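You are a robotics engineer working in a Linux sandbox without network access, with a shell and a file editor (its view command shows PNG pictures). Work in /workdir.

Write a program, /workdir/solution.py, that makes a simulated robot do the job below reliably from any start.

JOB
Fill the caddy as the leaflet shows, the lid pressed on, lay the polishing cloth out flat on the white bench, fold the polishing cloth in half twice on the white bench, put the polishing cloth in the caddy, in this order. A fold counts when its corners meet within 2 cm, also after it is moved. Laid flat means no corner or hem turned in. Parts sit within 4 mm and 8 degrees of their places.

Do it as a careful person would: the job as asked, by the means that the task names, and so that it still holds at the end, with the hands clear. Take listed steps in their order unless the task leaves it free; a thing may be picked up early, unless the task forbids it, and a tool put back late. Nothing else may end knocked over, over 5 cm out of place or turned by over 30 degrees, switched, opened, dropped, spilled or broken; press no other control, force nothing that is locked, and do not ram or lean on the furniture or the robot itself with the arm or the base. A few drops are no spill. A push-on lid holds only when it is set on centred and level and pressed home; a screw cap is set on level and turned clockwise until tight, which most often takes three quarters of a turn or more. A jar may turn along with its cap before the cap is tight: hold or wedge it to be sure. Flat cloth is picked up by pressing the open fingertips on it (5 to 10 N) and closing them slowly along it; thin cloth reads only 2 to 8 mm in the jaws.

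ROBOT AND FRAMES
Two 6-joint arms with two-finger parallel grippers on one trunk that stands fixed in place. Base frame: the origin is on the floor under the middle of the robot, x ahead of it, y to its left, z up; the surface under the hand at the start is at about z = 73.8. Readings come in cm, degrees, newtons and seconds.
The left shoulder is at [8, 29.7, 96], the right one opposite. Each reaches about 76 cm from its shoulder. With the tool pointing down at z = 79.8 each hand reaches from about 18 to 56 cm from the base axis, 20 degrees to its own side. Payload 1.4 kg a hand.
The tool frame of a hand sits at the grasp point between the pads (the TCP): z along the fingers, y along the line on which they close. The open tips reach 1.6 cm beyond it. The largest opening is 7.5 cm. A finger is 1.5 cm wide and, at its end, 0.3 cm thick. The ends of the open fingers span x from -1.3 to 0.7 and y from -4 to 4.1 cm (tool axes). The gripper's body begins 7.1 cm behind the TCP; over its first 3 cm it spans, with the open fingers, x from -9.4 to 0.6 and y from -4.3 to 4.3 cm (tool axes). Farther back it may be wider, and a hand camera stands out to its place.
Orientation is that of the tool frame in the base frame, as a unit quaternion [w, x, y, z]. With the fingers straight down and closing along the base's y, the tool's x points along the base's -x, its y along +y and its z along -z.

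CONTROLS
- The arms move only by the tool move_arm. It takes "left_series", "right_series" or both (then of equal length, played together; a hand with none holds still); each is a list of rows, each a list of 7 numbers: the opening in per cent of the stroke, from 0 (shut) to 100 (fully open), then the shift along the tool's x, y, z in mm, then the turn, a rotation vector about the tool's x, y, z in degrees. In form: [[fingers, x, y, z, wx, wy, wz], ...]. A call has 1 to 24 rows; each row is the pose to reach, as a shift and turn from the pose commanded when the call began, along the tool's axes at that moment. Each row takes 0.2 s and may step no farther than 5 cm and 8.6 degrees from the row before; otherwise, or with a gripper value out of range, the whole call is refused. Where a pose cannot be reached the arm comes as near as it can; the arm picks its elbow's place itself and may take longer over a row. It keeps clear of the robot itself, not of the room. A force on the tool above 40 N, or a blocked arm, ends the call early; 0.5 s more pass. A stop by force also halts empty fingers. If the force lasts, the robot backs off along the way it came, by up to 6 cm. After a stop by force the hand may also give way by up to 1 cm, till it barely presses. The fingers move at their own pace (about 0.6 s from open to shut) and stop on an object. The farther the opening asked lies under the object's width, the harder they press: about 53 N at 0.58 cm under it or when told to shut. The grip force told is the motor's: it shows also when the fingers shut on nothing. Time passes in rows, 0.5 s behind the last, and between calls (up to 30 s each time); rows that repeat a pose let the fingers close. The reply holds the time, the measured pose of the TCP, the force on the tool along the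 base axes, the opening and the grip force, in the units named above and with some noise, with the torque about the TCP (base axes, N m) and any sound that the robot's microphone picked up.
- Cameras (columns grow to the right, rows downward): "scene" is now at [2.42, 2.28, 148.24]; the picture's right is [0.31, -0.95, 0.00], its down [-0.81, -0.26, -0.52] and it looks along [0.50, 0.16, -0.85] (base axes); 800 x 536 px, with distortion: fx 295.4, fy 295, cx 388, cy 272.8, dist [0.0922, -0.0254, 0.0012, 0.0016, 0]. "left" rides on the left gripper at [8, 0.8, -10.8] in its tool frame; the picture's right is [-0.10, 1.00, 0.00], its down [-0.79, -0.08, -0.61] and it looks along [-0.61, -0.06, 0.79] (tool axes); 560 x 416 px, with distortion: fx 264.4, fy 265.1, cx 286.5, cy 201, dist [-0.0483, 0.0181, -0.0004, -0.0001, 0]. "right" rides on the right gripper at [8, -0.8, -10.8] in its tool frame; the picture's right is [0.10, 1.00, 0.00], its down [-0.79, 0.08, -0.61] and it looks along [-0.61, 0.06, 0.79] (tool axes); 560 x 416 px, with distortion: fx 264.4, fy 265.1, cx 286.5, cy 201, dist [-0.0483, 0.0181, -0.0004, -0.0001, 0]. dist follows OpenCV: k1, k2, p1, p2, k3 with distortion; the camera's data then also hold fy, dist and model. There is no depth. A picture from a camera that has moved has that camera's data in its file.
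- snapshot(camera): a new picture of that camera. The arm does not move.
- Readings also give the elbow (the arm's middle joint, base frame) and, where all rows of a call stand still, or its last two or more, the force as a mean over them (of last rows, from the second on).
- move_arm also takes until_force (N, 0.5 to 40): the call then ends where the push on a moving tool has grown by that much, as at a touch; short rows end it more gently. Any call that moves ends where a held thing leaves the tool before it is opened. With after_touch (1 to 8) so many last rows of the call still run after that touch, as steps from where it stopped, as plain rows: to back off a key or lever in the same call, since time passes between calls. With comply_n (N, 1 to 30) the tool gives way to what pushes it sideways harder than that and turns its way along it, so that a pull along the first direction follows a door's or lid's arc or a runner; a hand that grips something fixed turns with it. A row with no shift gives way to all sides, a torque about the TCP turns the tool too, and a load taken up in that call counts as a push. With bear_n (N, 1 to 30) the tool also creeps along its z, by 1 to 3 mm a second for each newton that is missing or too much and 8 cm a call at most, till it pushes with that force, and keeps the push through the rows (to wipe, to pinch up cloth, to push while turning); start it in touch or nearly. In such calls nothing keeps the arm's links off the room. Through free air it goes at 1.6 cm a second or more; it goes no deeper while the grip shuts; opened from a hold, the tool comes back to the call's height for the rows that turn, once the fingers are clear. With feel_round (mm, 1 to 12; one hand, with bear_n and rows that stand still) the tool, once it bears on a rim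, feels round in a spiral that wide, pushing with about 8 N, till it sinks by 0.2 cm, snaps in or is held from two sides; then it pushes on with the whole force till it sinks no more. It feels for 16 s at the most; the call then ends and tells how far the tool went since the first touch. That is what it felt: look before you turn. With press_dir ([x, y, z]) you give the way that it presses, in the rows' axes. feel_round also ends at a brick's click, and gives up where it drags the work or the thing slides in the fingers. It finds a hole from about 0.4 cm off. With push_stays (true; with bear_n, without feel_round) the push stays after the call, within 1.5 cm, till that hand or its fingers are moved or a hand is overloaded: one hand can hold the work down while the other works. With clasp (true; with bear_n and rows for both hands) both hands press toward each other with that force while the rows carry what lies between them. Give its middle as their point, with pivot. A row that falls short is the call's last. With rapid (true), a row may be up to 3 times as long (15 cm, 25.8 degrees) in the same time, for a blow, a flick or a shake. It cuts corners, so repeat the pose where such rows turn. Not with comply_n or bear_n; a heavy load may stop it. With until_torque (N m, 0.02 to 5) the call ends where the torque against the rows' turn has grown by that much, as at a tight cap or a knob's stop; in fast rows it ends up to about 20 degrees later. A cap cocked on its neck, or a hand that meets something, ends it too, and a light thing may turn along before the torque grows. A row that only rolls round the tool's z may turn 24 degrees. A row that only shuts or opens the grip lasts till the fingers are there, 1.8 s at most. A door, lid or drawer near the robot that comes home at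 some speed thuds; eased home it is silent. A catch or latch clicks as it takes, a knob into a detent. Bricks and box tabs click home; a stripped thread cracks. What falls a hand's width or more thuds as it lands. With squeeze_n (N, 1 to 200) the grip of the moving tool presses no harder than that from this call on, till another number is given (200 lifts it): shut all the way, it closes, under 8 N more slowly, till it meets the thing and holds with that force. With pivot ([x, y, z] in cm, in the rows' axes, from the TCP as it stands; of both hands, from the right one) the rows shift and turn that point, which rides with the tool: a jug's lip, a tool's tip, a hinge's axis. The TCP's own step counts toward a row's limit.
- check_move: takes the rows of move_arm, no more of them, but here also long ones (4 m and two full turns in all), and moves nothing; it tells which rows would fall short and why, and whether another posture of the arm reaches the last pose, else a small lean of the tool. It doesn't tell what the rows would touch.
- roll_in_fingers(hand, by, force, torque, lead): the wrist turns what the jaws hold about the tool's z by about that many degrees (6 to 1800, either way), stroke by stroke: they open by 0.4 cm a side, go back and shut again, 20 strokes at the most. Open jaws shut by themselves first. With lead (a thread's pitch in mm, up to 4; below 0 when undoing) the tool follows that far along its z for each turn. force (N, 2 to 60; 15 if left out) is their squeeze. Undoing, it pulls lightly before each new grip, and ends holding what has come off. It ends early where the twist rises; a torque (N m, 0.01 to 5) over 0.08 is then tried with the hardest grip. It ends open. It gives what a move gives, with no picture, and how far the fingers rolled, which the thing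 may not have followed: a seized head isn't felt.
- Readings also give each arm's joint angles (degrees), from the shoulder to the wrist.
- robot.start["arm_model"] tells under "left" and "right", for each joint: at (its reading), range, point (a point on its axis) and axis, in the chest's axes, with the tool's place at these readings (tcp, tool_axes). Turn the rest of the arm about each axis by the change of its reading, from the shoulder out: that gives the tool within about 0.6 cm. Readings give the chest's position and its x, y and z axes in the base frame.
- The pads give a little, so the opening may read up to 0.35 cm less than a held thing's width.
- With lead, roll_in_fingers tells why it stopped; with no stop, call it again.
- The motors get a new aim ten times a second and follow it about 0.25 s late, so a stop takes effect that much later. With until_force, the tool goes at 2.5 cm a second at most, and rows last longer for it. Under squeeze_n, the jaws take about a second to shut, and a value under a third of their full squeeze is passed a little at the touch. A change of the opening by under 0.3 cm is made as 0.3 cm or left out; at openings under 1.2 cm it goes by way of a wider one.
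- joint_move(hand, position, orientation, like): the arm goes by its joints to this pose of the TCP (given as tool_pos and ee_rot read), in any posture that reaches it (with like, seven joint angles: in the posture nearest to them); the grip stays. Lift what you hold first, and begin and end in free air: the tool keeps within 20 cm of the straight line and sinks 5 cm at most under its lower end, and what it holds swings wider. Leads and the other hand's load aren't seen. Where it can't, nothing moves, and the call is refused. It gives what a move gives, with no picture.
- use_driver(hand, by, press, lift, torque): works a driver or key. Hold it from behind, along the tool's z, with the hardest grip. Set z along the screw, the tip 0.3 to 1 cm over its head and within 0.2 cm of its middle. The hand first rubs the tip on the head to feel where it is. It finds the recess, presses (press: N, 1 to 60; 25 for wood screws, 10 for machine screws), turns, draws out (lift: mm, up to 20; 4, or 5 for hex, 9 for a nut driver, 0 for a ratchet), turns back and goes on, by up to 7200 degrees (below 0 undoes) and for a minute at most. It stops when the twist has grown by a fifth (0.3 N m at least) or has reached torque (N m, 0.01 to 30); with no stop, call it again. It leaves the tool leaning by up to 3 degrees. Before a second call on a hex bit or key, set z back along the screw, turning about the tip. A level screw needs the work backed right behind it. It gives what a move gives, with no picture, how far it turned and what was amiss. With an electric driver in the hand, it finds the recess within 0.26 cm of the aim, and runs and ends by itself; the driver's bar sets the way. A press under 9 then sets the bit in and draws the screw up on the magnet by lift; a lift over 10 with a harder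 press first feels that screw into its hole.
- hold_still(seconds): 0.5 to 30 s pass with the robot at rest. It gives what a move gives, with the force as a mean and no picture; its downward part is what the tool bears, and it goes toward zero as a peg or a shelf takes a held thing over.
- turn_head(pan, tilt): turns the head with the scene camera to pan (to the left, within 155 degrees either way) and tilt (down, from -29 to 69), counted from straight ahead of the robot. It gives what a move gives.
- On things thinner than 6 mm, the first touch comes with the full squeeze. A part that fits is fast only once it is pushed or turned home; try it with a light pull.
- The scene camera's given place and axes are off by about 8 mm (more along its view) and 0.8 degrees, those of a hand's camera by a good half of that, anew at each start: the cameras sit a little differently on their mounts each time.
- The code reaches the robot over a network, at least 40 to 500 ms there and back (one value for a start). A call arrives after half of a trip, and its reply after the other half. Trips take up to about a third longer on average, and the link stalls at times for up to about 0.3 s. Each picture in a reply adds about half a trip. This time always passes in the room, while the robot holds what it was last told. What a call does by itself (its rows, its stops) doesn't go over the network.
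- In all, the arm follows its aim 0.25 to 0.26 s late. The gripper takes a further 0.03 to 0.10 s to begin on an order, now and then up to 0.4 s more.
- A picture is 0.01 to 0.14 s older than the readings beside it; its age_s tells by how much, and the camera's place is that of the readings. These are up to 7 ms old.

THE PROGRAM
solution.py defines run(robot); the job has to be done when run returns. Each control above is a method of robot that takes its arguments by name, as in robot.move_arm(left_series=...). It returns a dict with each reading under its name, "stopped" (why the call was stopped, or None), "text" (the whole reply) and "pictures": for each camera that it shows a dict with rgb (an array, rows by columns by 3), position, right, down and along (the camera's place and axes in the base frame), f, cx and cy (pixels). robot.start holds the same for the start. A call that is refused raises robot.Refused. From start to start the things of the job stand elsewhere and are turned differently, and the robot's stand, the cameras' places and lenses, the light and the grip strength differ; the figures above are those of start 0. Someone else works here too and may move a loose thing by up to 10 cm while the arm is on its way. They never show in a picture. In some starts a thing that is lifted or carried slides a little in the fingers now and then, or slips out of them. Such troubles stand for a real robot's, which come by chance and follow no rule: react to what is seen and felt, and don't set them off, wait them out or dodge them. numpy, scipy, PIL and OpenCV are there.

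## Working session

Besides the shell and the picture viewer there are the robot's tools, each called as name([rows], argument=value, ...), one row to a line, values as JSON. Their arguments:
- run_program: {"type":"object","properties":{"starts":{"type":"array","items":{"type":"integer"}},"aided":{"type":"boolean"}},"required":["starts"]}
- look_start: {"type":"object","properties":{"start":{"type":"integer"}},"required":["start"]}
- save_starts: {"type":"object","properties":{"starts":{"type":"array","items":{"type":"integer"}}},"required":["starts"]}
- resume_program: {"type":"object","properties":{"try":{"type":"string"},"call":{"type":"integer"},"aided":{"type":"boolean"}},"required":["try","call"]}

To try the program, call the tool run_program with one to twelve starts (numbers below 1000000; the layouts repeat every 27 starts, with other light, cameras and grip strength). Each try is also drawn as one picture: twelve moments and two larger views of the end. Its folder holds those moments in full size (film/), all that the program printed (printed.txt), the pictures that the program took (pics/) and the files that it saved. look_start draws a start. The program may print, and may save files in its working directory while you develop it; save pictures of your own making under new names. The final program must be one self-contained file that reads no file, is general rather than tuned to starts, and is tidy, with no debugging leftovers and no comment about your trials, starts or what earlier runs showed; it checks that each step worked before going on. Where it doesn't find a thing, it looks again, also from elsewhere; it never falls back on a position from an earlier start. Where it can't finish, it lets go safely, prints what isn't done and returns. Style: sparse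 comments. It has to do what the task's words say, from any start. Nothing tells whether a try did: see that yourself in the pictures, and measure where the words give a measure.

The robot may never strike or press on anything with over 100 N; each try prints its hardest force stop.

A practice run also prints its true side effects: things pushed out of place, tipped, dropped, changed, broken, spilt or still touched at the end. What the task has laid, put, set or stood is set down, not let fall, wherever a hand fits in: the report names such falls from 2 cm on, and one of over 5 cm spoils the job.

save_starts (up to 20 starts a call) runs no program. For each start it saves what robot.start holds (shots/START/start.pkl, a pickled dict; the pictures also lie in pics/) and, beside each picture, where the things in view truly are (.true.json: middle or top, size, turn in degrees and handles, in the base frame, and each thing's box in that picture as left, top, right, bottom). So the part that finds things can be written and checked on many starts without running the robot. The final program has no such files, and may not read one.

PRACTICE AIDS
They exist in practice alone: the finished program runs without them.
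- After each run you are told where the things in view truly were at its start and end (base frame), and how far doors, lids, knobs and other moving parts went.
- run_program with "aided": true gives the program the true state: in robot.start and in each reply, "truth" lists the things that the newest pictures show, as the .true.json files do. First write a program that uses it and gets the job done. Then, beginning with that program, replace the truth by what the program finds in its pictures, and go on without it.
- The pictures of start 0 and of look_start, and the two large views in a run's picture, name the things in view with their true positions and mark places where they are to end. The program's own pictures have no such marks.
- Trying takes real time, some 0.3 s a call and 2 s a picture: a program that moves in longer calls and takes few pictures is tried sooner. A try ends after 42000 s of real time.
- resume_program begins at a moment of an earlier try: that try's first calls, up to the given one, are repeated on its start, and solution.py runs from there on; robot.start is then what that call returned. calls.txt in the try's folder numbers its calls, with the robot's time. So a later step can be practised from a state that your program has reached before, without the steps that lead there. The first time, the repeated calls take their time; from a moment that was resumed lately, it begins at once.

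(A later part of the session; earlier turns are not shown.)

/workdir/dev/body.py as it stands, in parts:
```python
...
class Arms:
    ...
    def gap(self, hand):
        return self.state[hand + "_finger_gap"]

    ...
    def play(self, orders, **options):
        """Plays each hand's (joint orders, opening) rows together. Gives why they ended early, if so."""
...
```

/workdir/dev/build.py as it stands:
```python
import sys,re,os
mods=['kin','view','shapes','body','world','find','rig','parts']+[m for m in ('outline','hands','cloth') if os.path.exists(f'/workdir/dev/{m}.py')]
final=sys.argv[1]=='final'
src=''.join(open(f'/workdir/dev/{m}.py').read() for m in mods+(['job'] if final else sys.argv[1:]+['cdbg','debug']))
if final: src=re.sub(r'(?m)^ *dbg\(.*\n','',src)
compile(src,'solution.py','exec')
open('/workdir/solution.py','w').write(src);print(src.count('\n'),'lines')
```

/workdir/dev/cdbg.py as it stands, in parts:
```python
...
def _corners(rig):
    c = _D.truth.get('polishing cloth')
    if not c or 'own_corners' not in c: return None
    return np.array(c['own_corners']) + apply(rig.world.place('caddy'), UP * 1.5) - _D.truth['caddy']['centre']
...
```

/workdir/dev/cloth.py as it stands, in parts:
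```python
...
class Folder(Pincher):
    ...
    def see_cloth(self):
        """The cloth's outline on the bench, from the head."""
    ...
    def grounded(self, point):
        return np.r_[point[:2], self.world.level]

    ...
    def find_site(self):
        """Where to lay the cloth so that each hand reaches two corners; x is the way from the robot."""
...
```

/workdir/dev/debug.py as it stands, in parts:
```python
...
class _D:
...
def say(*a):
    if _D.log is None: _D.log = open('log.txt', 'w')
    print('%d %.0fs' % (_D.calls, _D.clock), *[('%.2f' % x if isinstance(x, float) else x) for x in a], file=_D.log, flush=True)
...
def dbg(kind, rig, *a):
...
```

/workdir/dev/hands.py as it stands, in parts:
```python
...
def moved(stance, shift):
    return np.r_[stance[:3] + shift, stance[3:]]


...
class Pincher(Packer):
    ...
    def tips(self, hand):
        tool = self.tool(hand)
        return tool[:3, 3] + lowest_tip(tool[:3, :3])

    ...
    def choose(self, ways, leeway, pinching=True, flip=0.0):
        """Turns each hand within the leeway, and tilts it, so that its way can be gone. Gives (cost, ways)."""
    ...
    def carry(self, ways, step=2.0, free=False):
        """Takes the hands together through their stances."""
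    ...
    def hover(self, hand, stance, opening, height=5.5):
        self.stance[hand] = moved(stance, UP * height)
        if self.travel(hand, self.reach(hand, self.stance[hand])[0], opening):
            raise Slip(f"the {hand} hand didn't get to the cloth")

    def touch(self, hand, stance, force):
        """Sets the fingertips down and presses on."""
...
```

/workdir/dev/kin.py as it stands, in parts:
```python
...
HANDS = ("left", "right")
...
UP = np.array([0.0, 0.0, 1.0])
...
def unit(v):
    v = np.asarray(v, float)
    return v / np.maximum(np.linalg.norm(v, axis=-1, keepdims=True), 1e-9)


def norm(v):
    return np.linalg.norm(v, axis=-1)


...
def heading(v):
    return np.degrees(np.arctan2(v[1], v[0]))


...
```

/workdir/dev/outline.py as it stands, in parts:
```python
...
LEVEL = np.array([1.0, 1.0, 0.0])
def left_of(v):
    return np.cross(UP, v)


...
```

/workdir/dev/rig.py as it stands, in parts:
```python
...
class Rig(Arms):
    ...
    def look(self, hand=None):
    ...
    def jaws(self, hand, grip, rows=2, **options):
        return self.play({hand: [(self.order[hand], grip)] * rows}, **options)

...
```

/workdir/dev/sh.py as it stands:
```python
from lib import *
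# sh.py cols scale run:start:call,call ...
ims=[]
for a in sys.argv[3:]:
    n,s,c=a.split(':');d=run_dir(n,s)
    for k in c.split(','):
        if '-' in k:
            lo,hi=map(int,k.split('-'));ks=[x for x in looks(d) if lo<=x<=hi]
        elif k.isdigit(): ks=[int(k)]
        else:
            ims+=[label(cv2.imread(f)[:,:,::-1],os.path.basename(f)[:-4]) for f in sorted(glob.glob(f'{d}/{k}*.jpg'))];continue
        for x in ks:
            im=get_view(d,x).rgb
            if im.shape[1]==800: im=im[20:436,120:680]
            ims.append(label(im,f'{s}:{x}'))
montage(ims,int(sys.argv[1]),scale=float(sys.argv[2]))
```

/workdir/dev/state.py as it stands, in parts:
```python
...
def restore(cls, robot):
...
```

View /workdir/v/a.png

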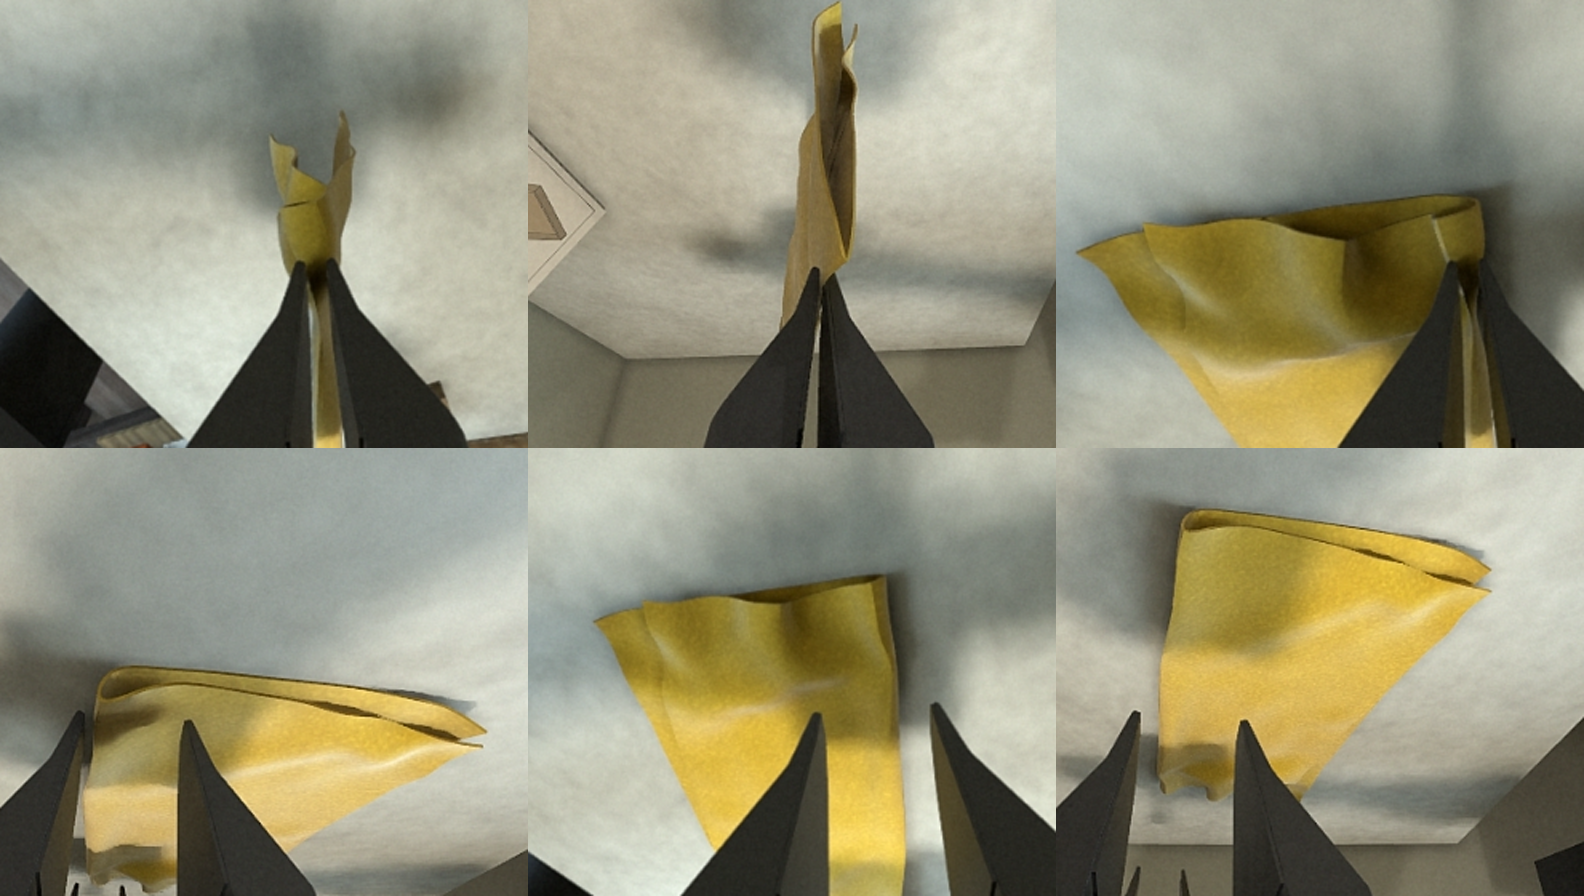

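```bash
cd /workdir/dev; cat > c3.py <<'E'


def run(robot):
    rig = restore(Folder, robot); rig.site = rig.find_site(); rig.look(); rig.heap = rig.heap[:0]
    pairs = {'left': [0, 3], 'right': [2, 1]}; rng = np.random.default_rng(1)
    def C(h): rig.look(h); return _corners(rig)[pairs[h]]
    for opening, force, mode in [(5, 4, 'step'), (5, 4, 7), (5, 8, 20), (3.6, 4, 'step'), (4.3, 4, 'step'), (6, 4, 'step'), (3.6, 4, 7), (4.3, 8, 'step'), (4.3, 2, 7), (3.0, 4, 'step'), (5, 4, 'step'), (3.6, 8, 20)]:
        for h in HANDS:
            E = _corners(rig)[pairs[h]]; along = unit((E[1] - E[0]) * LEVEL); inward = left_of(along); off = rng.uniform(-.5, .5)
            st = np.r_[rig.grounded(E.mean(0)) + inward * 1.6 + along * off, heading(inward)]
            cost, ways = rig.choose({h: [st]}, 4, flip=0.5)
            if ways is None: continue
            st = ways[h][0]; rig.hover(h, st, opening, 4); rig.touch(h, st, force)
            E0, t0 = C(h), rig.tips(h)
            if mode == 'step': rig.play({h: [(rig.order[h], g) for g in list(np.arange(opening - 0.35, 1.25, -0.35)) + [0, 0]]}, squeeze_n=200)
            else: rig.jaws(h, 0.0, 1, squeeze_n=mode); rig.jaws(h, 0.0, 1, squeeze_n=200)
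            E1, t1 = C(h), rig.tips(h)
            rig.carry({h: [moved(st, UP * 3)]}, 1.0)
            E2, t2 = C(h), rig.tips(h); cv2.imwrite('p%03d.jpg' % _D.calls, _D.view.rgb[100:280, 190:380, ::-1])
            say('T', h[0], opening, force, mode, 'tilt', int(st[4]), 'len %.1f' % norm(E0[1] - E0[0]), 'off %.1f' % ((t0 - E0.mean(0)) @ along), 'gap', rig.gap(h), 'shut', (E1 - E0 - t1 + t0) @ along, 'up', (E2 - E0 - t2 + t0) @ along, 'MIS %.1f' % ((E2 - E0 - t2 + t0) @ along).sum())
            rig.carry({h: [moved(st, UP * 1.5)]}, 1.0); rig.jaws(h, 2.5); rig.touch(h, st, 3)
            rig.play({h: [(rig.order[h], g) for g in np.linspace(3, 7.5, 6)]})
            rig.carry({h: [moved(st, UP * 3)]}, 1.0)
            if norm(np.diff(C(h), axis=0))[0] < 29:
                rig.jaws(h, 5); rig.touch(h, st, 3); rig.jaws(h, 7.5); rig.carry({h: [moved(st, UP * 3)]}, 1.0); C(h)
    dbg('cloth', rig, rig.see_cloth(), [])
E
python build.py state c3
```

```text
2457 lines
```

resume_program(try="031_start7", call=333, aided=true)

```text
start 7: the program ran to its end; ended at 1316 s after 651 calls; force stops 0; side effects: none; picture: runs/033_start7/film.png
truly, at the start (base frame, cm): caddy middle [53.3, -23.3, 76.4], turned -96.0 degrees; beeswax tin middle [61.7, 17.6, 77.1], turned 18.0 degrees; round wax brush middle [64.2, 10.0, 80.4], turned 146.0 degrees; small oil flask middle [54.2, 3.0, 79.1], turned -13.0 degrees; cork block middle [45.8, 9.5, 77.3], turned -10.0 degrees; tin lid middle [53.8, 25.2, 75.5], turned -84.0 degrees; polishing cloth middle [39.6, 37.1, 77.3], its own corners [[42.9, 33.4, 75.0], [48.8, 41.9, 75.8], [41.4, 41.6, 79.3], [27.8, 36.1, 75.1]], 20% lying open; white bench top [61.0, 10.1, 75.0], turned -82.0 degrees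; caddy top [49.3, -22.9, 75.5], turned -96.0 degrees; brush stand middle [56.0, -3.8, 76.1], turned -82.0 degrees
truly, at the end (base frame, cm): caddy middle [53.3, -23.3, 76.4], turned -96.0 degrees; beeswax tin middle [64.7, -17.2, 77.7], turned -47.0 degrees; round wax brush middle [64.2, -22.4, 81.0], turned 71.0 degrees; small oil flask middle [63.9, -26.9, 79.7], turned 11.0 degrees; cork block middle [63.2, -32.2, 77.9], turned -96.0 degrees; tin lid middle [64.7, -17.2, 79.6], turned -148.0 degrees; polishing cloth middle [49.2, 16.7, 75.2], its own corners [[67.8, 18.8, 75.0], [47.4, -1.6, 75.0], [30.3, 15.3, 75.1], [51.8, 34.7, 76.1]], 79% lying open; white bench top [61.0, 10.1, 75.0], turned -82.0 degrees; caddy top [49.3, -22.9, 75.5], turned -96.0 degrees; brush stand middle [56.0, -3.8, 76.1], turned -82.0 degrees
a79 real 1400s
```

```bash
cd /workdir/dev; ./lg 33 7 0 999 'follow\|route\| obs \|STAGE\| inf \|^ \|touch' 170 | head -70; python sh.py 8 0.9 33:7:p
```

```text
14 589s T l 5 4 step tilt 0 len 28.7 off 0.4 gap 0.21 shut [ 1.93 -1.39] up [ 2.41 -1.78] MIS 0.6
41 620s T r 5 4 step tilt 12 len 28.8 off 0.4 gap 0.21 shut [ 2.45 -2.63] up [ 2.21 -3.26] MIS -1.1
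69 652s T l 5 4 7 tilt 0 len 28.9 off 0.0 gap 0.18 shut [ 1.57 -1.65] up [ 2.24 -2.51] MIS -0.3
98 682s T r 5 4 7 tilt 12 len 27.7 off 0.3 gap 0.26 shut [ 1.6 -2.42] up [ 1.43 -3.18] MIS -1.8
126 713s T l 5 8 20 tilt 0 len 28.9 off 0.2 gap 0.18 shut [ 1.68 -1.58] up [ 2.38 -2.2 ] MIS 0.2
153 741s T r 5 8 20 tilt 12 len 26.3 off -0.2 gap 0.26 shut [ 0.39 -2.02] up [ 0.46 -2.8 ] MIS -2.3
178 767s T l 3.60 4 step tilt 0 len 28.5 off 0.7 gap 0.18 shut [ 1.85 -1.05] up [ 2.94 -1.37] MIS 1.6
205 794s T r 3.60 4 step tilt 12 len 26.2 off -0.1 gap 0.21 shut [-0.16 -1.56] up [-0.56 -2.34] MIS -2.9
232 825s T l 4.30 4 step tilt 0 len 28.5 off 0.4 gap 0.18 shut [ 1.73 -1.13] up [ 2.36 -1.65] MIS 0.7
258 854s T r 4.30 4 step tilt 0 len 26.0 off -0.4 gap 0.21 shut [-0.08 -1.78] up [-0.42 -2.5 ] MIS -2.9
284 884s T l 6 4 step tilt 0 len 29.0 off 0.6 gap 0.23 shut [ 3.66 -2.92] up [ 4.25 -3.81] MIS 0.4
313 933s T r 6 4 step tilt 12 len 27.1 off -0.0 gap 0.31 shut [ 2.34 -6.37] up [ 2.4 -6.03] MIS -3.6
340 960s T l 3.60 4 7 tilt 0 len 26.4 off 0.2 gap 0.26 shut [ 0.65 -1.78] up [ 1.19 -2.62] MIS -1.4
367 988s T r 3.60 4 7 tilt 12 len 26.4 off 0.2 gap 0.23 shut [ 0.96 -1.26] up [ 1.72 -1.74] MIS -0.0
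394 1018s T l 4.30 8 step tilt 0 len 22.7 off 0.2 gap 0.34 shut [ 1.78 -1.78] up [ 2.69 -2.58] MIS 0.1
422 1056s T r 4.30 8 step tilt 12 len 25.4 off -0.0 gap 0.21 shut [ 1.48 -1.45] up [ 1.7 -1.94] MIS -0.2
448 1083s T l 4.30 2 7 tilt 0 len 25.2 off 0.1 gap 0.26 shut [ 0.05 -0.99] up [ 0.45 -1.81] MIS -1.4
475 1111s T r 4.30 2 7 tilt 12 len 24.2 off -0.2 gap 0.31 shut [ 2.1 -1.11] up [ 2.19 -1.49] MIS 0.7
502 1149s T l 3.00 4 step tilt 0 len 23.3 off -0.3 gap 0.00 shut [ 0.47 -0.03] up [ 0.4 -0.1] MIS 0.3
528 1176s T r 3.00 4 step tilt 12 len 24.1 off -0.3 gap 0.21 shut [ 0.8 -0.99] up [ 0.78 -1.06] MIS -0.3
553 1204s T l 5 4 step tilt 0 len 22.2 off 0.6 gap 0.21 shut [ 1.06 -1.09] up [ 0.8 -1.5] MIS -0.7
575 1231s ! {'stopped': 'stopped in row 10 (right hand): the held thing left the tool; the commanded pose is now the measu
578 1232s T r 5 4 step tilt 12 len 25.9 off -0.3 gap 0.26 shut [ 0.84 -2.25] up [ 1.33 -2.27] MIS -0.9
605 1261s T l 3.60 8 20 tilt 0 len 23.2 off 0.2 gap 0.21 shut [ 0.88 -2.08] up [ 1.03 -2.6 ] MIS -1.6
633 1290s T r 3.60 8 20 tilt 12 len 25.3 off 0.3 gap 0.21 shut [ 1.29 -1.06] up [ 1.6 -1.31] MIS 0.3
651 1316s CLOTH 0 area 0.79 flaw 6.78 [29.3 23.6] 1.00 0.80 open 0.79 
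```

View /workdir/v/a.png

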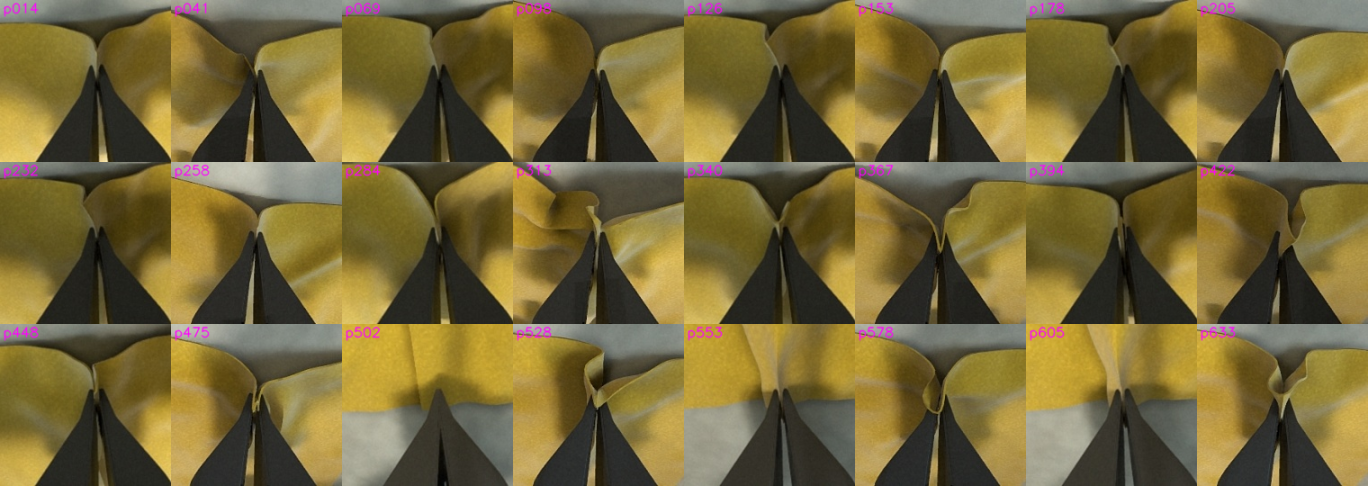

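```bash
cd /workdir; wc -l dev/*.py; cat dev/hands.py
```

```text
    94 dev/arm0.py
   151 dev/body.py
     7 dev/build.py
     7 dev/c1.py
    22 dev/c2.py
    26 dev/c3.py
    44 dev/cal1.py
    24 dev/cal2.py
    35 dev/cal3.py
    23 dev/cal3b.py
    51 dev/cal4.py
    20 dev/cal5.py
    51 dev/cdbg.py
   314 dev/cloth.py
    68 dev/debug.py
    25 dev/e1.py
    39 dev/e2.py
     8 dev/e3.py
   175 dev/find.py
    21 dev/h1.py
    20 dev/h2.py
    13 dev/h3.py
   158 dev/hands.py
    20 dev/k0.py
   160 dev/kin.py
    35 dev/lib.py
    19 dev/mkstate.py
   142 dev/outline.py
    13 dev/p1.py
   460 dev/parts.py
   241 dev/rig.py
    16 dev/sh.py
   256 dev/shapes.py
    12 dev/state.py
    48 dev/t1.py
    33 dev/t10.py
    28 dev/t2.py
    21 dev/t3.py
    27 dev/t4.py
    16 dev/t5.py
    28 dev/t6.py
    11 dev/t7.py
    25 dev/t8.py
    17 dev/t9.py
     7 dev/truth.py
    15 dev/util.py
    64 dev/view.py
   179 dev/world.py
   145 dev/x0.py
    20 dev/x1.py
    17 dev/x2.py
    22 dev/x3.py
    21 dev/x4.py
    23 dev/x5.py
    18 dev/x6.py
  3555 total


# ---------------------------------------------------------------- pinching and carrying cloth

PINCH_TILTS = (0, 12, -12, 24, 35, -24, 46, -35)
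LEAST_GAP = 0.105


def lowest_tip(R):
    """From the TCP to where the shut fingers would touch the bench."""
    tips = FINGER_OUTLINE[2:5] * [1, 0, 1] @ R.T
    weight = np.exp((tips[:, 2].min() - tips[:, 2]) / 0.25)
    return np.r_[(weight @ tips / weight.sum())[:2], tips[:, 2].min()]


def moved(stance, shift):
    return np.r_[stance[:3] + shift, stance[3:]]


def arm_balls(hand, q):
    centres, radii = limb_balls(hand, q)
    return np.c_[np.vstack([centres, apply(fk(hand, q), [[-4.4, 0, -8], [-1, 0, -2]])]), np.r_[radii, 5.5, 2.5]]


def apart(a, b):
    return (spatial.distance.cdist(a[:, :3], b[:, :3]) - a[:, 3:] - b[:, 3]).min()


class Pincher(Packer):
    """Works with stances: the fingertips' place, then the tool's azimuth and tilt."""

    def reach(self, hand, stance):
        """Joint readings for a stance, and how far the fingers have to lean outward to get there."""
        ahead = heading(stance[:3] - arm_root(hand))
        axes = tool_axes(np.clip(stance[3] - ahead, -118, 118), stance[4])

        def leaning(lean):
            R = rot_z(ahead) @ rot_y(-lean) @ axes
            T = pose(R, stance[:3] - lowest_tip(R))
            q = self.solve(hand, T, False)
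            slack = np.minimum(q - JOINT_MIN - [0, 0, 7, 0, 0, 0], JOINT_MAX - q)[1:4].min()
            return q, 0.0 if slack > 2.5 else 0.01 + norm((self.world.tool(hand, q) - T)[:3, 3])

        misses = {}
        for lean in range(0, 100, 8):
            q, misses[lean] = leaning(lean)
            if not misses[lean]:
                for less in (4, 2, 1) if lean else ():
                    nearer, miss = leaning(lean - less)
                    q, lean = (q, lean) if miss else (nearer, lean - less)
                return q, lean
        lean = min(misses, key=misses.get)
        return leaning(lean)[0], lean if misses[lean] < 0.1 else np.inf

    def tips(self, hand):
        tool = self.tool(hand)
        return tool[:3, 3] + lowest_tip(tool[:3, :3])

    def strain(self, hand, way, pinching):
        """How awkward it is for one arm to pass through these stances, and its joint readings on the way."""
        qs, cost = [], 0.0
        for stance in way:
            q, lean = self.reach(hand, stance)
            low = stance[2] < self.world.level + 2.5
            twisted = max(abs(stance[3] - heading(stance[:3] - arm_root(hand))), abs(q[5]) + 2, 100) - 100
            if np.isinf(lean) or (low and twisted > 17) or (pinching and not qs and lean > 3):
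                return np.inf, None
            qs.append(q)
            cost += (lean / (35 if low else 200)) ** 2 + (twisted / (25 if low else 60)) ** 2
        room = self.room(hand, qs, 4.0, skip=[OTHER[hand], "cloth"]).min()
        return cost + 6 * max(0, 1 - room) if room > 0.2 else np.inf, qs

    def choose(self, ways, leeway, pinching=True, flip=0.0):
        """Turns each hand within the leeway, and tilts it, so that its way can be gone. Gives (cost, ways)."""
        found = {}
        for hand, way in ways.items():
            way, found[hand] = np.array(way), []
            roll = way[0, 3] - heading(way[0, :3] - arm_root(hand))
            trials = [(2 * (off / leeway) ** 2 + (tilt / 50) ** 2 + flip * turn / 180, off + turn, tilt)
                      for off in np.linspace(-leeway, leeway, 9) for turn in (0, 180)[:1 + pinching] for tilt in PINCH_TILTS]
            for cost, turn, tilt in sorted(trials):
                trial = np.c_[way[:, :3], way[:, 3] + (wrap(roll + turn) - roll if pinching else turn), [tilt] * len(way)]
                strain, qs = self.strain(hand, trial, pinching)
                if strain < np.inf:
                    found[hand].append((cost + strain, {hand: trial}, [arm_balls(hand, q) for q in qs]))
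                if len(found[hand]) >= 16 * len(ways):
                    break
            if not found[hand]:
                return np.inf, None
        if len(ways) == 1:
            return min(found[hand], key=lambda option: option[0])[:2]
        best = (np.inf, None)
        for a, b in sorted(itertools.product(*found.values()), key=lambda pair: pair[0][0] + pair[1][0]):
            if a[0] + b[0] < best[0]:
                between = min(map(apart, a[2], b[2]))
                cost = a[0] + b[0] + 0.3 * max(0, 8 - between) ** 2
                if between > 5.6 and cost < best[0]:
                    best = (cost, {**a[1], **b[1]})
        return best

    def carry(self, ways, step=2.0, free=False):
        """Takes the hands together through their stances."""
        rows = {hand: [] for hand in ways}
        for goals in zip(*ways.values()):
            changes = np.array([goal - self.stance[hand] for hand, goal in zip(ways, goals)])
            count = int(max(norm(changes[:, :3]).max() / step, np.abs(changes[:, 3:]).max() / 6)) + 1
            for hand, goal in zip(ways, goals):
                between = np.linspace(self.stance[hand], goal, count + 1)[1:]
                rows[hand] += [(self.reach(hand, stance)[0], self.grip[hand]) for stance in between]
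                self.stance[hand] = goal
        for _ in range(3):
            why = self.follow(rows, free)
            if not why or "left the tool" not in why:
                break
            done = np.argmin(sum(norm(np.array([q for q, _ in rows[hand]]) - self.q[hand]) for hand in ways))
            rows = {hand: series[done:] for hand, series in rows.items()}
        return why

    def hover(self, hand, stance, opening, height=5.5):
        self.stance[hand] = moved(stance, UP * height)
        if self.travel(hand, self.reach(hand, self.stance[hand])[0], opening):
            raise Slip(f"the {hand} hand didn't get to the cloth")

    def touch(self, hand, stance, force):
        """Sets the fingertips down and presses on."""
        self.carry({hand: [moved(stance, UP * 3), moved(stance, UP * 1.4)]}, 1.2, free=True)
        dbg("touch", self, hand, self.tips(hand) - self.stance[hand][:3])
        if norm((self.tips(hand) - stance[:3]) * LEVEL) > 0.2:
            self.carry({hand: [moved(stance, UP * 1.1)]}, free=True)
        self.carry({hand: [stance]}, 0.5)
        for _ in range(3):
            q = self.reach(hand, stance)[0]
            self.play({hand: [(self.pushing(hand, q, -UP * force), self.grip[hand])] * 2})
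            sunk = stance[2] - self.tips(hand)[2]
            if sunk < 0.2:
                break
            stance = moved(stance, -UP * sunk)
        dbg("touch", self, hand, self.tips(hand) - self.stance[hand][:3])

    def pinch(self, hand, stance, force, lead):
        """Pinches the cloth up and lifts it a little along the lead. Tells whether the jaws have it."""
        self.touch(hand, stance, force)
        self.jaws(hand, 0.0, 1, squeeze_n=20)
        self.jaws(hand, 0.0, 1, squeeze_n=200)
        self.carry({hand: [moved(stance, UP * 2 + lead)]}, 1.0)
        dbg("pinch", self, hand, self.gap(hand), stance[3:])
        return self.has_cloth(hand)

    def has_cloth(self, hand):
        return self.grip[hand] == 0 and self.gap(hand) > LEAST_GAP

    def let_go(self, ends, opening=2.4):
        """Opens the jaws and strokes on to the end stances, which lays down what they held."""
        dbg("peek", self, ends)
        self.play({hand: [(self.order[hand], opening)] * 2 for hand in ends})
        self.carry({hand: [end] for hand, end in ends.items()}, 0.7)
        dbg("peek", self, ends)
        self.carry({hand: [moved(end, UP * 8)] for hand, end in ends.items()}, 1.5)
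```

```bash
cd /workdir; cat dev/cloth.py
```

```text
# ---------------------------------------------------------------- laying out and folding

HANG = 37.0
INSET = (1.6, 6.0, 0.6)
TRAIL = ((-14, 18), (-13, 15), (-5, 11), (2, 4), (4.5, 1.8), (6, 1.2))


class Folder(Pincher):
    def __init__(self, robot):
        super().__init__(robot)
        self.stance, self.released = {}, []

    # Seeing

    def see_cloth(self):
        """The cloth's outline on the bench, from the head."""
        zone = self.bench @ pose(p=[-12, 0, 0.1])
        self.park(watch=plane_grid(zone @ pose(p=[0, 16, 0]), (22, 30), 4).reshape(-1, 3))
        pan, tilt = self.state["head pan, tilt"]
        for turn in (0, 15, -15):
            if turn:
                self.read(self.robot.turn_head(pan=pan + turn, tilt=tilt))
            view = self.look()
            for name in ("caddy", "stand"):
                if name not in self.world.on or self.observe(view, name, 0.6) < 0.35:
                    self.track(view, name)
            bare = ~view.hull(apply(inv(view.T) @ self.world.place("caddy"), SHAPES["caddy"].corners), 2)
            outline = Outline(view, zone, (27, 49), bare)
            if outline.area > 30:
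                self.heap = heap_points(view, self.bench, bare)
                return outline
        raise Trouble("the cloth wasn't found")

    def close_look(self, hand, point):
        view = self.look(hand)
        for name in ("caddy", "stand"):
            if name in self.world.on and self.in_sight(view, name) > 0.7:
                self.observe(view, name, 0.65)
        outline = Outline(view, pose(self.bench[:3, :3], self.grounded(point) + UP * 0.15), (20, 20), ~self.cover(view, "bench"))
        dbg("close", self, view, outline)
        return outline

    def grounded(self, point):
        return np.r_[point[:2], self.world.level]

    def crowding(self, points):
        """How badly cloth at these points would lie."""
        inside = apply(inv(self.bench), points)[:, 0].min() + BENCH_HALF[0]
        return (max(0, 4.5 - self.distance(points + UP, ["cloth"]).min()) / 1.5) ** 2 + max(0, 2.5 - inside) ** 2

    def find_site(self):
        """Where to lay the cloth so that each hand reaches two corners; x is the way from the robot."""
        def cost(T):
            total = self.crowding(apply(T, square)) + (heading(T[:3, 0]) / 70) ** 2
            for hand in HANDS:
                corners = apply(T, np.array([[-1, SIDE[hand], 0], [1, SIDE[hand], 0]]) * 13.5)
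                far = norm((corners - arm_root(hand)) * LEVEL)
                wall = BENCH_HALF[1] - apply(inv(self.bench), corners)[:, 1]
                total += (np.maximum([(far - 50) / 9, (far - 66) / 1.5, (28 - far) / 4, (16 - wall) / 5], 0) ** 2).sum()
            return total

        square = plane_grid(pose(), [CLOTH_SIDE / 2] * 2, CLOTH_SIDE / 10).reshape(-1, 3)
        spots = plane_grid(pose(p=[-13, 19, 0]), (6, 12), 1.5).reshape(-1, 3)
        return min((self.bench @ pose(rot_z(turn), spot) for spot in spots for turn in range(-30, 111, 10)), key=cost)

    # Laying out

    def take(self, hand, stance, find, inward, opening, force, height=5.5, lead=1.5):
        """Pinches the cloth where a close look shows it to be. Gives the stance used."""
        self.hover(hand, stance, opening, height)
        for attempt in range(3):
            found = find(self.close_look(hand, stance[:3]))
            if found is None:
                raise Slip("the cloth wasn't where it had been seen")
            found = moved(found, inward * 0.35 * attempt)
            if self.pinch(hand, found, force + 2 * attempt, inward * lead):
                return found
            self.jaws(hand, opening)
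            self.carry({hand: [moved(found, UP * height)]})
        raise Slip("the cloth wasn't gripped")

    def take_tip(self, hand, stance, tip):
        def find(outline):
            point = outline.tip(tip.point, tip.inward)
            if point is not None:
                return moved(stance, (point - tip.point) * LEVEL)
            return stance if outline.share(stance[:3] + BALL)[1] > 0.3 else None

        self.take(hand, stance, find, tip.inward, 4.0, 5)

    def lift_ways(self, tips, middle):
        """Ways from tips of the cloth up to over the site. Two hands close across the line between them."""
        between = np.mean([tip.point for tip in tips.values()], 0)
        turn = wrap(heading(self.site[:3, 1]) - heading(tips["left"].point - between)) if len(tips) == 2 else 0.0
        stages = ((between, 0, 0), (0.5 * (between + middle), 20, 0.3),
                  (self.site[:3, 3], HANG + 7 * (len(tips) == 1), 1), (self.site[:3, 3], 1, 1))
        ways = {}
        for hand, tip in tips.items():
            along = unit(between - tip.point) if len(tips) == 2 else tip.inward
            bite = tip.inward * 0.3 + along * 0.7 if tip.square > 0.3 and len(tips) == 2 else tip.inward * 1.5
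            ways[hand] = [np.r_[self.grounded(at) + UP * height + rot_z(share * turn) @ (tip.point + bite - between),
                                heading(along) + share * turn] for at, height, share in stages]
        return ways

    def best_hold(self, outline, luck):
        """The tips to lift the cloth by: best of all two free corners with a straight hem between them."""
        tips = [tip for tip in outline.vertices() if apply(inv(self.bench), tip.point + tip.inward * 1.9)[0] > 0.5 - BENCH_HALF[0]]
        worth = {}
        for tip in tips:
            before = [square for point, square in self.released if norm((point - tip.point) * LEVEL) < 7]
            tip.square = max([tip.square] + [0.6 * square for square in before])
            worth[tip] = tip.square - 0.3 * bool(before) + luck()
        holds = [(worth[tip] - 0.7, {hand: tip}) for tip in tips for hand in HANDS]
        for a, b in itertools.permutations(tips, 2):
            span = norm(a.point - b.point) / CLOTH_SIDE
            if span > 0.4:
                hem = min(span, 1) * (0.5 + max(a.square, b.square)) / (1 + (outline.bulge(a, b) / 1.5) ** 2)
                holds.append((worth[a] + worth[b] + (hem if span < 1.07 else -1.0), {"left": a, "right": b}))
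        best = (-np.inf, None, None)
        for value, hold in sorted(holds, key=lambda entry: -entry[0]):
            if value > best[0]:
                cost, ways = self.choose(self.lift_ways(hold, outline.points.mean(0)), 80, flip=0.5)
                dbg("hold", self, value, cost, hold)
                if value - 0.25 * cost > best[0]:
                    best = (value - 0.25 * cost, hold, ways)
        if best[1] is None:
            raise Trouble("no hand reaches the cloth")
        return best[1:]

    def stretch(self):
        """Moves the hands apart till the cloth holds them back."""
        def spans():
            return (norm(self.stance["left"][:3] - self.stance["right"][:3]), norm(self.tips("left") - self.tips("right")))

        def widen(by):
            self.carry({hand: [moved(self.stance[hand], self.site[:3, 1] * SIDE[hand] * by / 2)] for hand in HANDS})

        asked, got = spans()
        while asked - got < 1.7 and got < 41 and all(map(self.has_cloth, HANDS)):
            widen(1.6)
            asked, got = spans()
        dbg("stretch", self, asked, got)
        widen(got + 0.7 - asked)

    def lay(self, hands, turns):
        """Lowers the hanging cloth while drawing it along, so that it trails out flat."""
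        middle, across = self.site[:3, 3], self.site[:3, 1]
        both = len(hands) == 2
        half = norm(self.stance["left"][:3] - self.stance["right"][:3]) / 2 if both else 0.0
        length = 28.0 if both else 38.0
        trials = []
        for turn, aside, run, drag in itertools.product(turns, (0, 3, -3, 6, -6), (0, -3, -6), (8, 4, 0)):
            way = rot_z(turn) @ self.site[:3, 0]
            end = middle + way * (length / 2 - 1.5 + run) + across * aside
            strip = plane_grid(pose(rot_z(heading(way)), end - way * (length / 2 - 1)), (length / 2 + 1, max(half + 1, 6)), 1)
            cost = self.crowding(strip.reshape(-1, 3)) + max(0, 2 - self.distance(strip[0] - way * drag + UP, ["cloth"]).min())
            trials.append((cost + (aside / 4) ** 2 + (run / 2) ** 2 - 2 * abs(way @ across) - drag / 2, way, end, drag))
        best = (np.inf, None)
        for cost, way, end, drag in sorted(trials, key=lambda trial: trial[0]):
            if cost + 3 < best[0]:
                profile = ((length + drag, length + 6), (length + drag - 1, length + 1), (length - 5, length - 7),
                           (6, 4.5), (2.5, 1.5), (0, 0.8), (-5, 0.6))
                ways = {}
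                for hand in hands:
                    azimuth = self.stance[hand][3] + wrap(heading(way) + 90 - self.stance[hand][3], 180)
                    ways[hand] = [np.r_[end + across * SIDE[hand] * half - way * back + UP * z, azimuth] for back, z in profile]
                strain, ways = self.choose(ways, 80, pinching=False)
                if cost + strain < best[0]:
                    best = (cost + strain, ways)
        dbg("lay", self, *best)
        if best[1] is None:
            raise Slip("there is no way to lay the cloth")
        self.carry({hand: way[:-1] for hand, way in best[1].items()})
        self.let_go({hand: way[-1] for hand, way in best[1].items()})

    def spread(self, outline, luck):
        """Lifts the cloth by one or two tips and lays it down again, more open than before."""
        hold, ways = self.best_hold(outline, luck)
        self.released = [(tip.point, 0.0) for tip in hold.values()]
        for hand in sorted(hold, key=lambda hand: -hold[hand].square):
            self.take_tip(hand, ways[hand][0], hold[hand])
        self.carry({hand: way[1:3] for hand, way in ways.items()})
        if len(hold) == 2:
            self.stretch()
        hands = [hand for hand in hold if self.has_cloth(hand)]
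        if not hands:
            raise Slip("the cloth has slipped")
        self.park([hand for hand in hold if hand not in hands])
        turns = range(0, 360, 30)
        if len(hands) == 2:
            a, b = hold["left"].point, hold["right"].point
            turns = [180 * ((outline.points.mean(0) - a) @ left_of(a - b) < 0)]
        self.lay(hands, turns)
        self.released = [(self.stance[hand][:3], hold[hand].square) for hand in hands]

    # Folding

    def take_side(self, hand, stance, ends, opening, force):
        """Pinches at the stance, gone along with the two corners of a side to where a close look shows them."""
        def find(outline):
            found = [outline.corner(end, (along * sign, inward)) for end, sign in zip(ends, (1, -1))]
            dbg("corner", self, outline, ends, found)
            if None in found:
                return None
            (a, _), (b, _) = found
            turn = rot_z(heading(b - a) - heading(along))
            return moved(stance, ((a + b) / 2 + turn @ (stance[:3] - middle) - stance[:3]) * LEVEL)

        along, middle = unit(ends[1] - ends[0]), ends.mean(0)
        inward = left_of(along)
        return self.take(hand, stance, find, inward, opening, force, 9.0, 0.0)

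    def trail_ways(self, starts, way, place, turn):
        """Ways that lift the cloth by a crease and draw it out, crease first, over the place."""
        middle = np.mean([start[:3] for start in starts.values()], 0)
        way = rot_z(turn) @ way
        return {hand: [start, moved(start, UP * 18)]
                + [np.r_[place + rot_z(turn) @ (start[:3] - middle) + way * ahead + UP * z, start[3] + turn] for ahead, z in TRAIL]
                for hand, start in starts.items()}

    def fold(self, outline, sides):
        """Lifts the cloth by its middle line, so that the halves hang together. Gives the crease's side."""
        box = outline.box()
        best = (np.inf,)
        for out in np.vstack([box[1], -box[1]]):
            if sides and out @ sides[0] > -0.7:
                continue
            for team in [{hand: out} for hand in HANDS] if sides else [{"left": out, "right": -out}]:
                ends = {hand: box_side(*box, side) for hand, side in team.items()}
                starts = {hand: np.r_[self.grounded(ends[hand].mean(0)) - side * INSET[len(sides)], heading(-side)]
                          for hand, side in team.items()}
                for way in (left_of(out), -left_of(out)):
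                    turn = wrap(heading(self.site[:3, 0]) - heading(way), 90)
                    cost, ways = self.choose(self.trail_ways(starts, way, self.site[:3, 3], turn), 8, flip=0.5)
                    if cost < best[0]:
                        best = (cost, ways, ends, [rot_z(turn) @ side for side in sides + [way]])
        if np.isinf(best[0]):
            raise OutOfReach("the cloth lies badly for folding")
        cost, ways, ends, creases = best
        dbg("lay", self, cost, ways)
        for hand, way in ways.items():
            self.take_side(hand, way[0], ends[hand], 3.6, 8)
        self.carry({hand: way[1:2] for hand, way in ways.items()})
        dbg("peek", self, ways)
        self.carry({hand: way[2:] for hand, way in ways.items()}, 1.5)
        self.let_go({hand: way[-1] for hand, way in ways.items()}, 3.6)
        dbg("folded", self, ways, creases)
        return creases

    def stow(self, outline, sides):
        """Carries the folded cloth by its last crease and draws it out flat in the tray."""
        box = outline.box()
        out = max(np.vstack([box[1], -box[1]]), key=lambda side: side @ sides[1])
        ends = box_side(*box, out)
        start = np.r_[self.grounded(ends.mean(0)) - out * INSET[2], heading(out) + 90]

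        def path(hand, quarter):
            caddy = self.world.place("caddy")
            turn = wrap(heading(caddy[:3, 0]) + 90 * quarter - heading(out))
            way = self.trail_ways({hand: start}, out, apply(caddy, TRAY_MIDDLE), turn)[hand]
            return [start, moved(start, UP * 28), moved(way[2], UP * 10)] + way[2:]

        cost, ways, quarter = min(((*self.choose({hand: path(hand, quarter)}, 16), quarter)
                                   for hand in HANDS for quarter in range(4)), key=lambda plan: plan[0])
        dbg("stowplan", self, cost, quarter, ways)
        if ways is None:
            raise OutOfReach("the folded cloth can't be brought to the caddy")
        (hand, way), = ways.items()
        self.take_side(hand, way[0], ends, 5.0, 8)
        self.carry({hand: way[1:3]}, free=True)
        view = self.look(hand)
        if not self.see_seat(view, None) and not self.track(view, "caddy"):
            self.track(self.look(), "caddy")
        dbg("peek", self, ways)
        way[:, :3] = np.array(path(hand, quarter))[:, :3]
        self.carry({hand: way[2:]}, 1.2)
        self.let_go({hand: way[-1]}, 4.0)
        dbg("folded", self, ways, sides)

    def put_down(self):
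        """After a mishap: lowers what the hands hold of the cloth onto the bench."""
        hands = [hand for hand in HANDS if self.has_cloth(hand)]
        if hands:
            self.carry({hand: [np.r_[self.grounded(self.stance[hand]) + UP * 1.5, self.stance[hand][3:]]] for hand in hands})
            self.let_go({hand: self.stance[hand] for hand in hands})

    def pack_cloth(self):
        """Takes the cloth on, step by step, from whatever state it is seen in."""
        sides, lays, astray, dice = [], 0, False, np.random.default_rng(0)
        for _ in range(40):
            outline = self.see_cloth()
            dbg("cloth", self, outline, sides)
            while sides and outline.flaw(sides) > 1:
                sides.pop()
            self.site = self.find_site()
            try:
                if astray or (not sides and outline.flaw(sides) > 1 + 0.03 * lays):
                    sides, lays, astray = [], lays + 1, False
                    self.spread(outline, lambda: dice.normal(0, 0.03 * min(lays, 10)))
                elif len(sides) < 2:
                    sides = self.fold(outline, sides)
                else:
                    return self.stow(outline, sides)
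            except Slip as slip:
                dbg("slip", self, slip)
                astray = isinstance(slip, OutOfReach)
                self.put_down()
        raise Trouble("the cloth isn't folded")


class OutOfReach(Slip):
    pass
```

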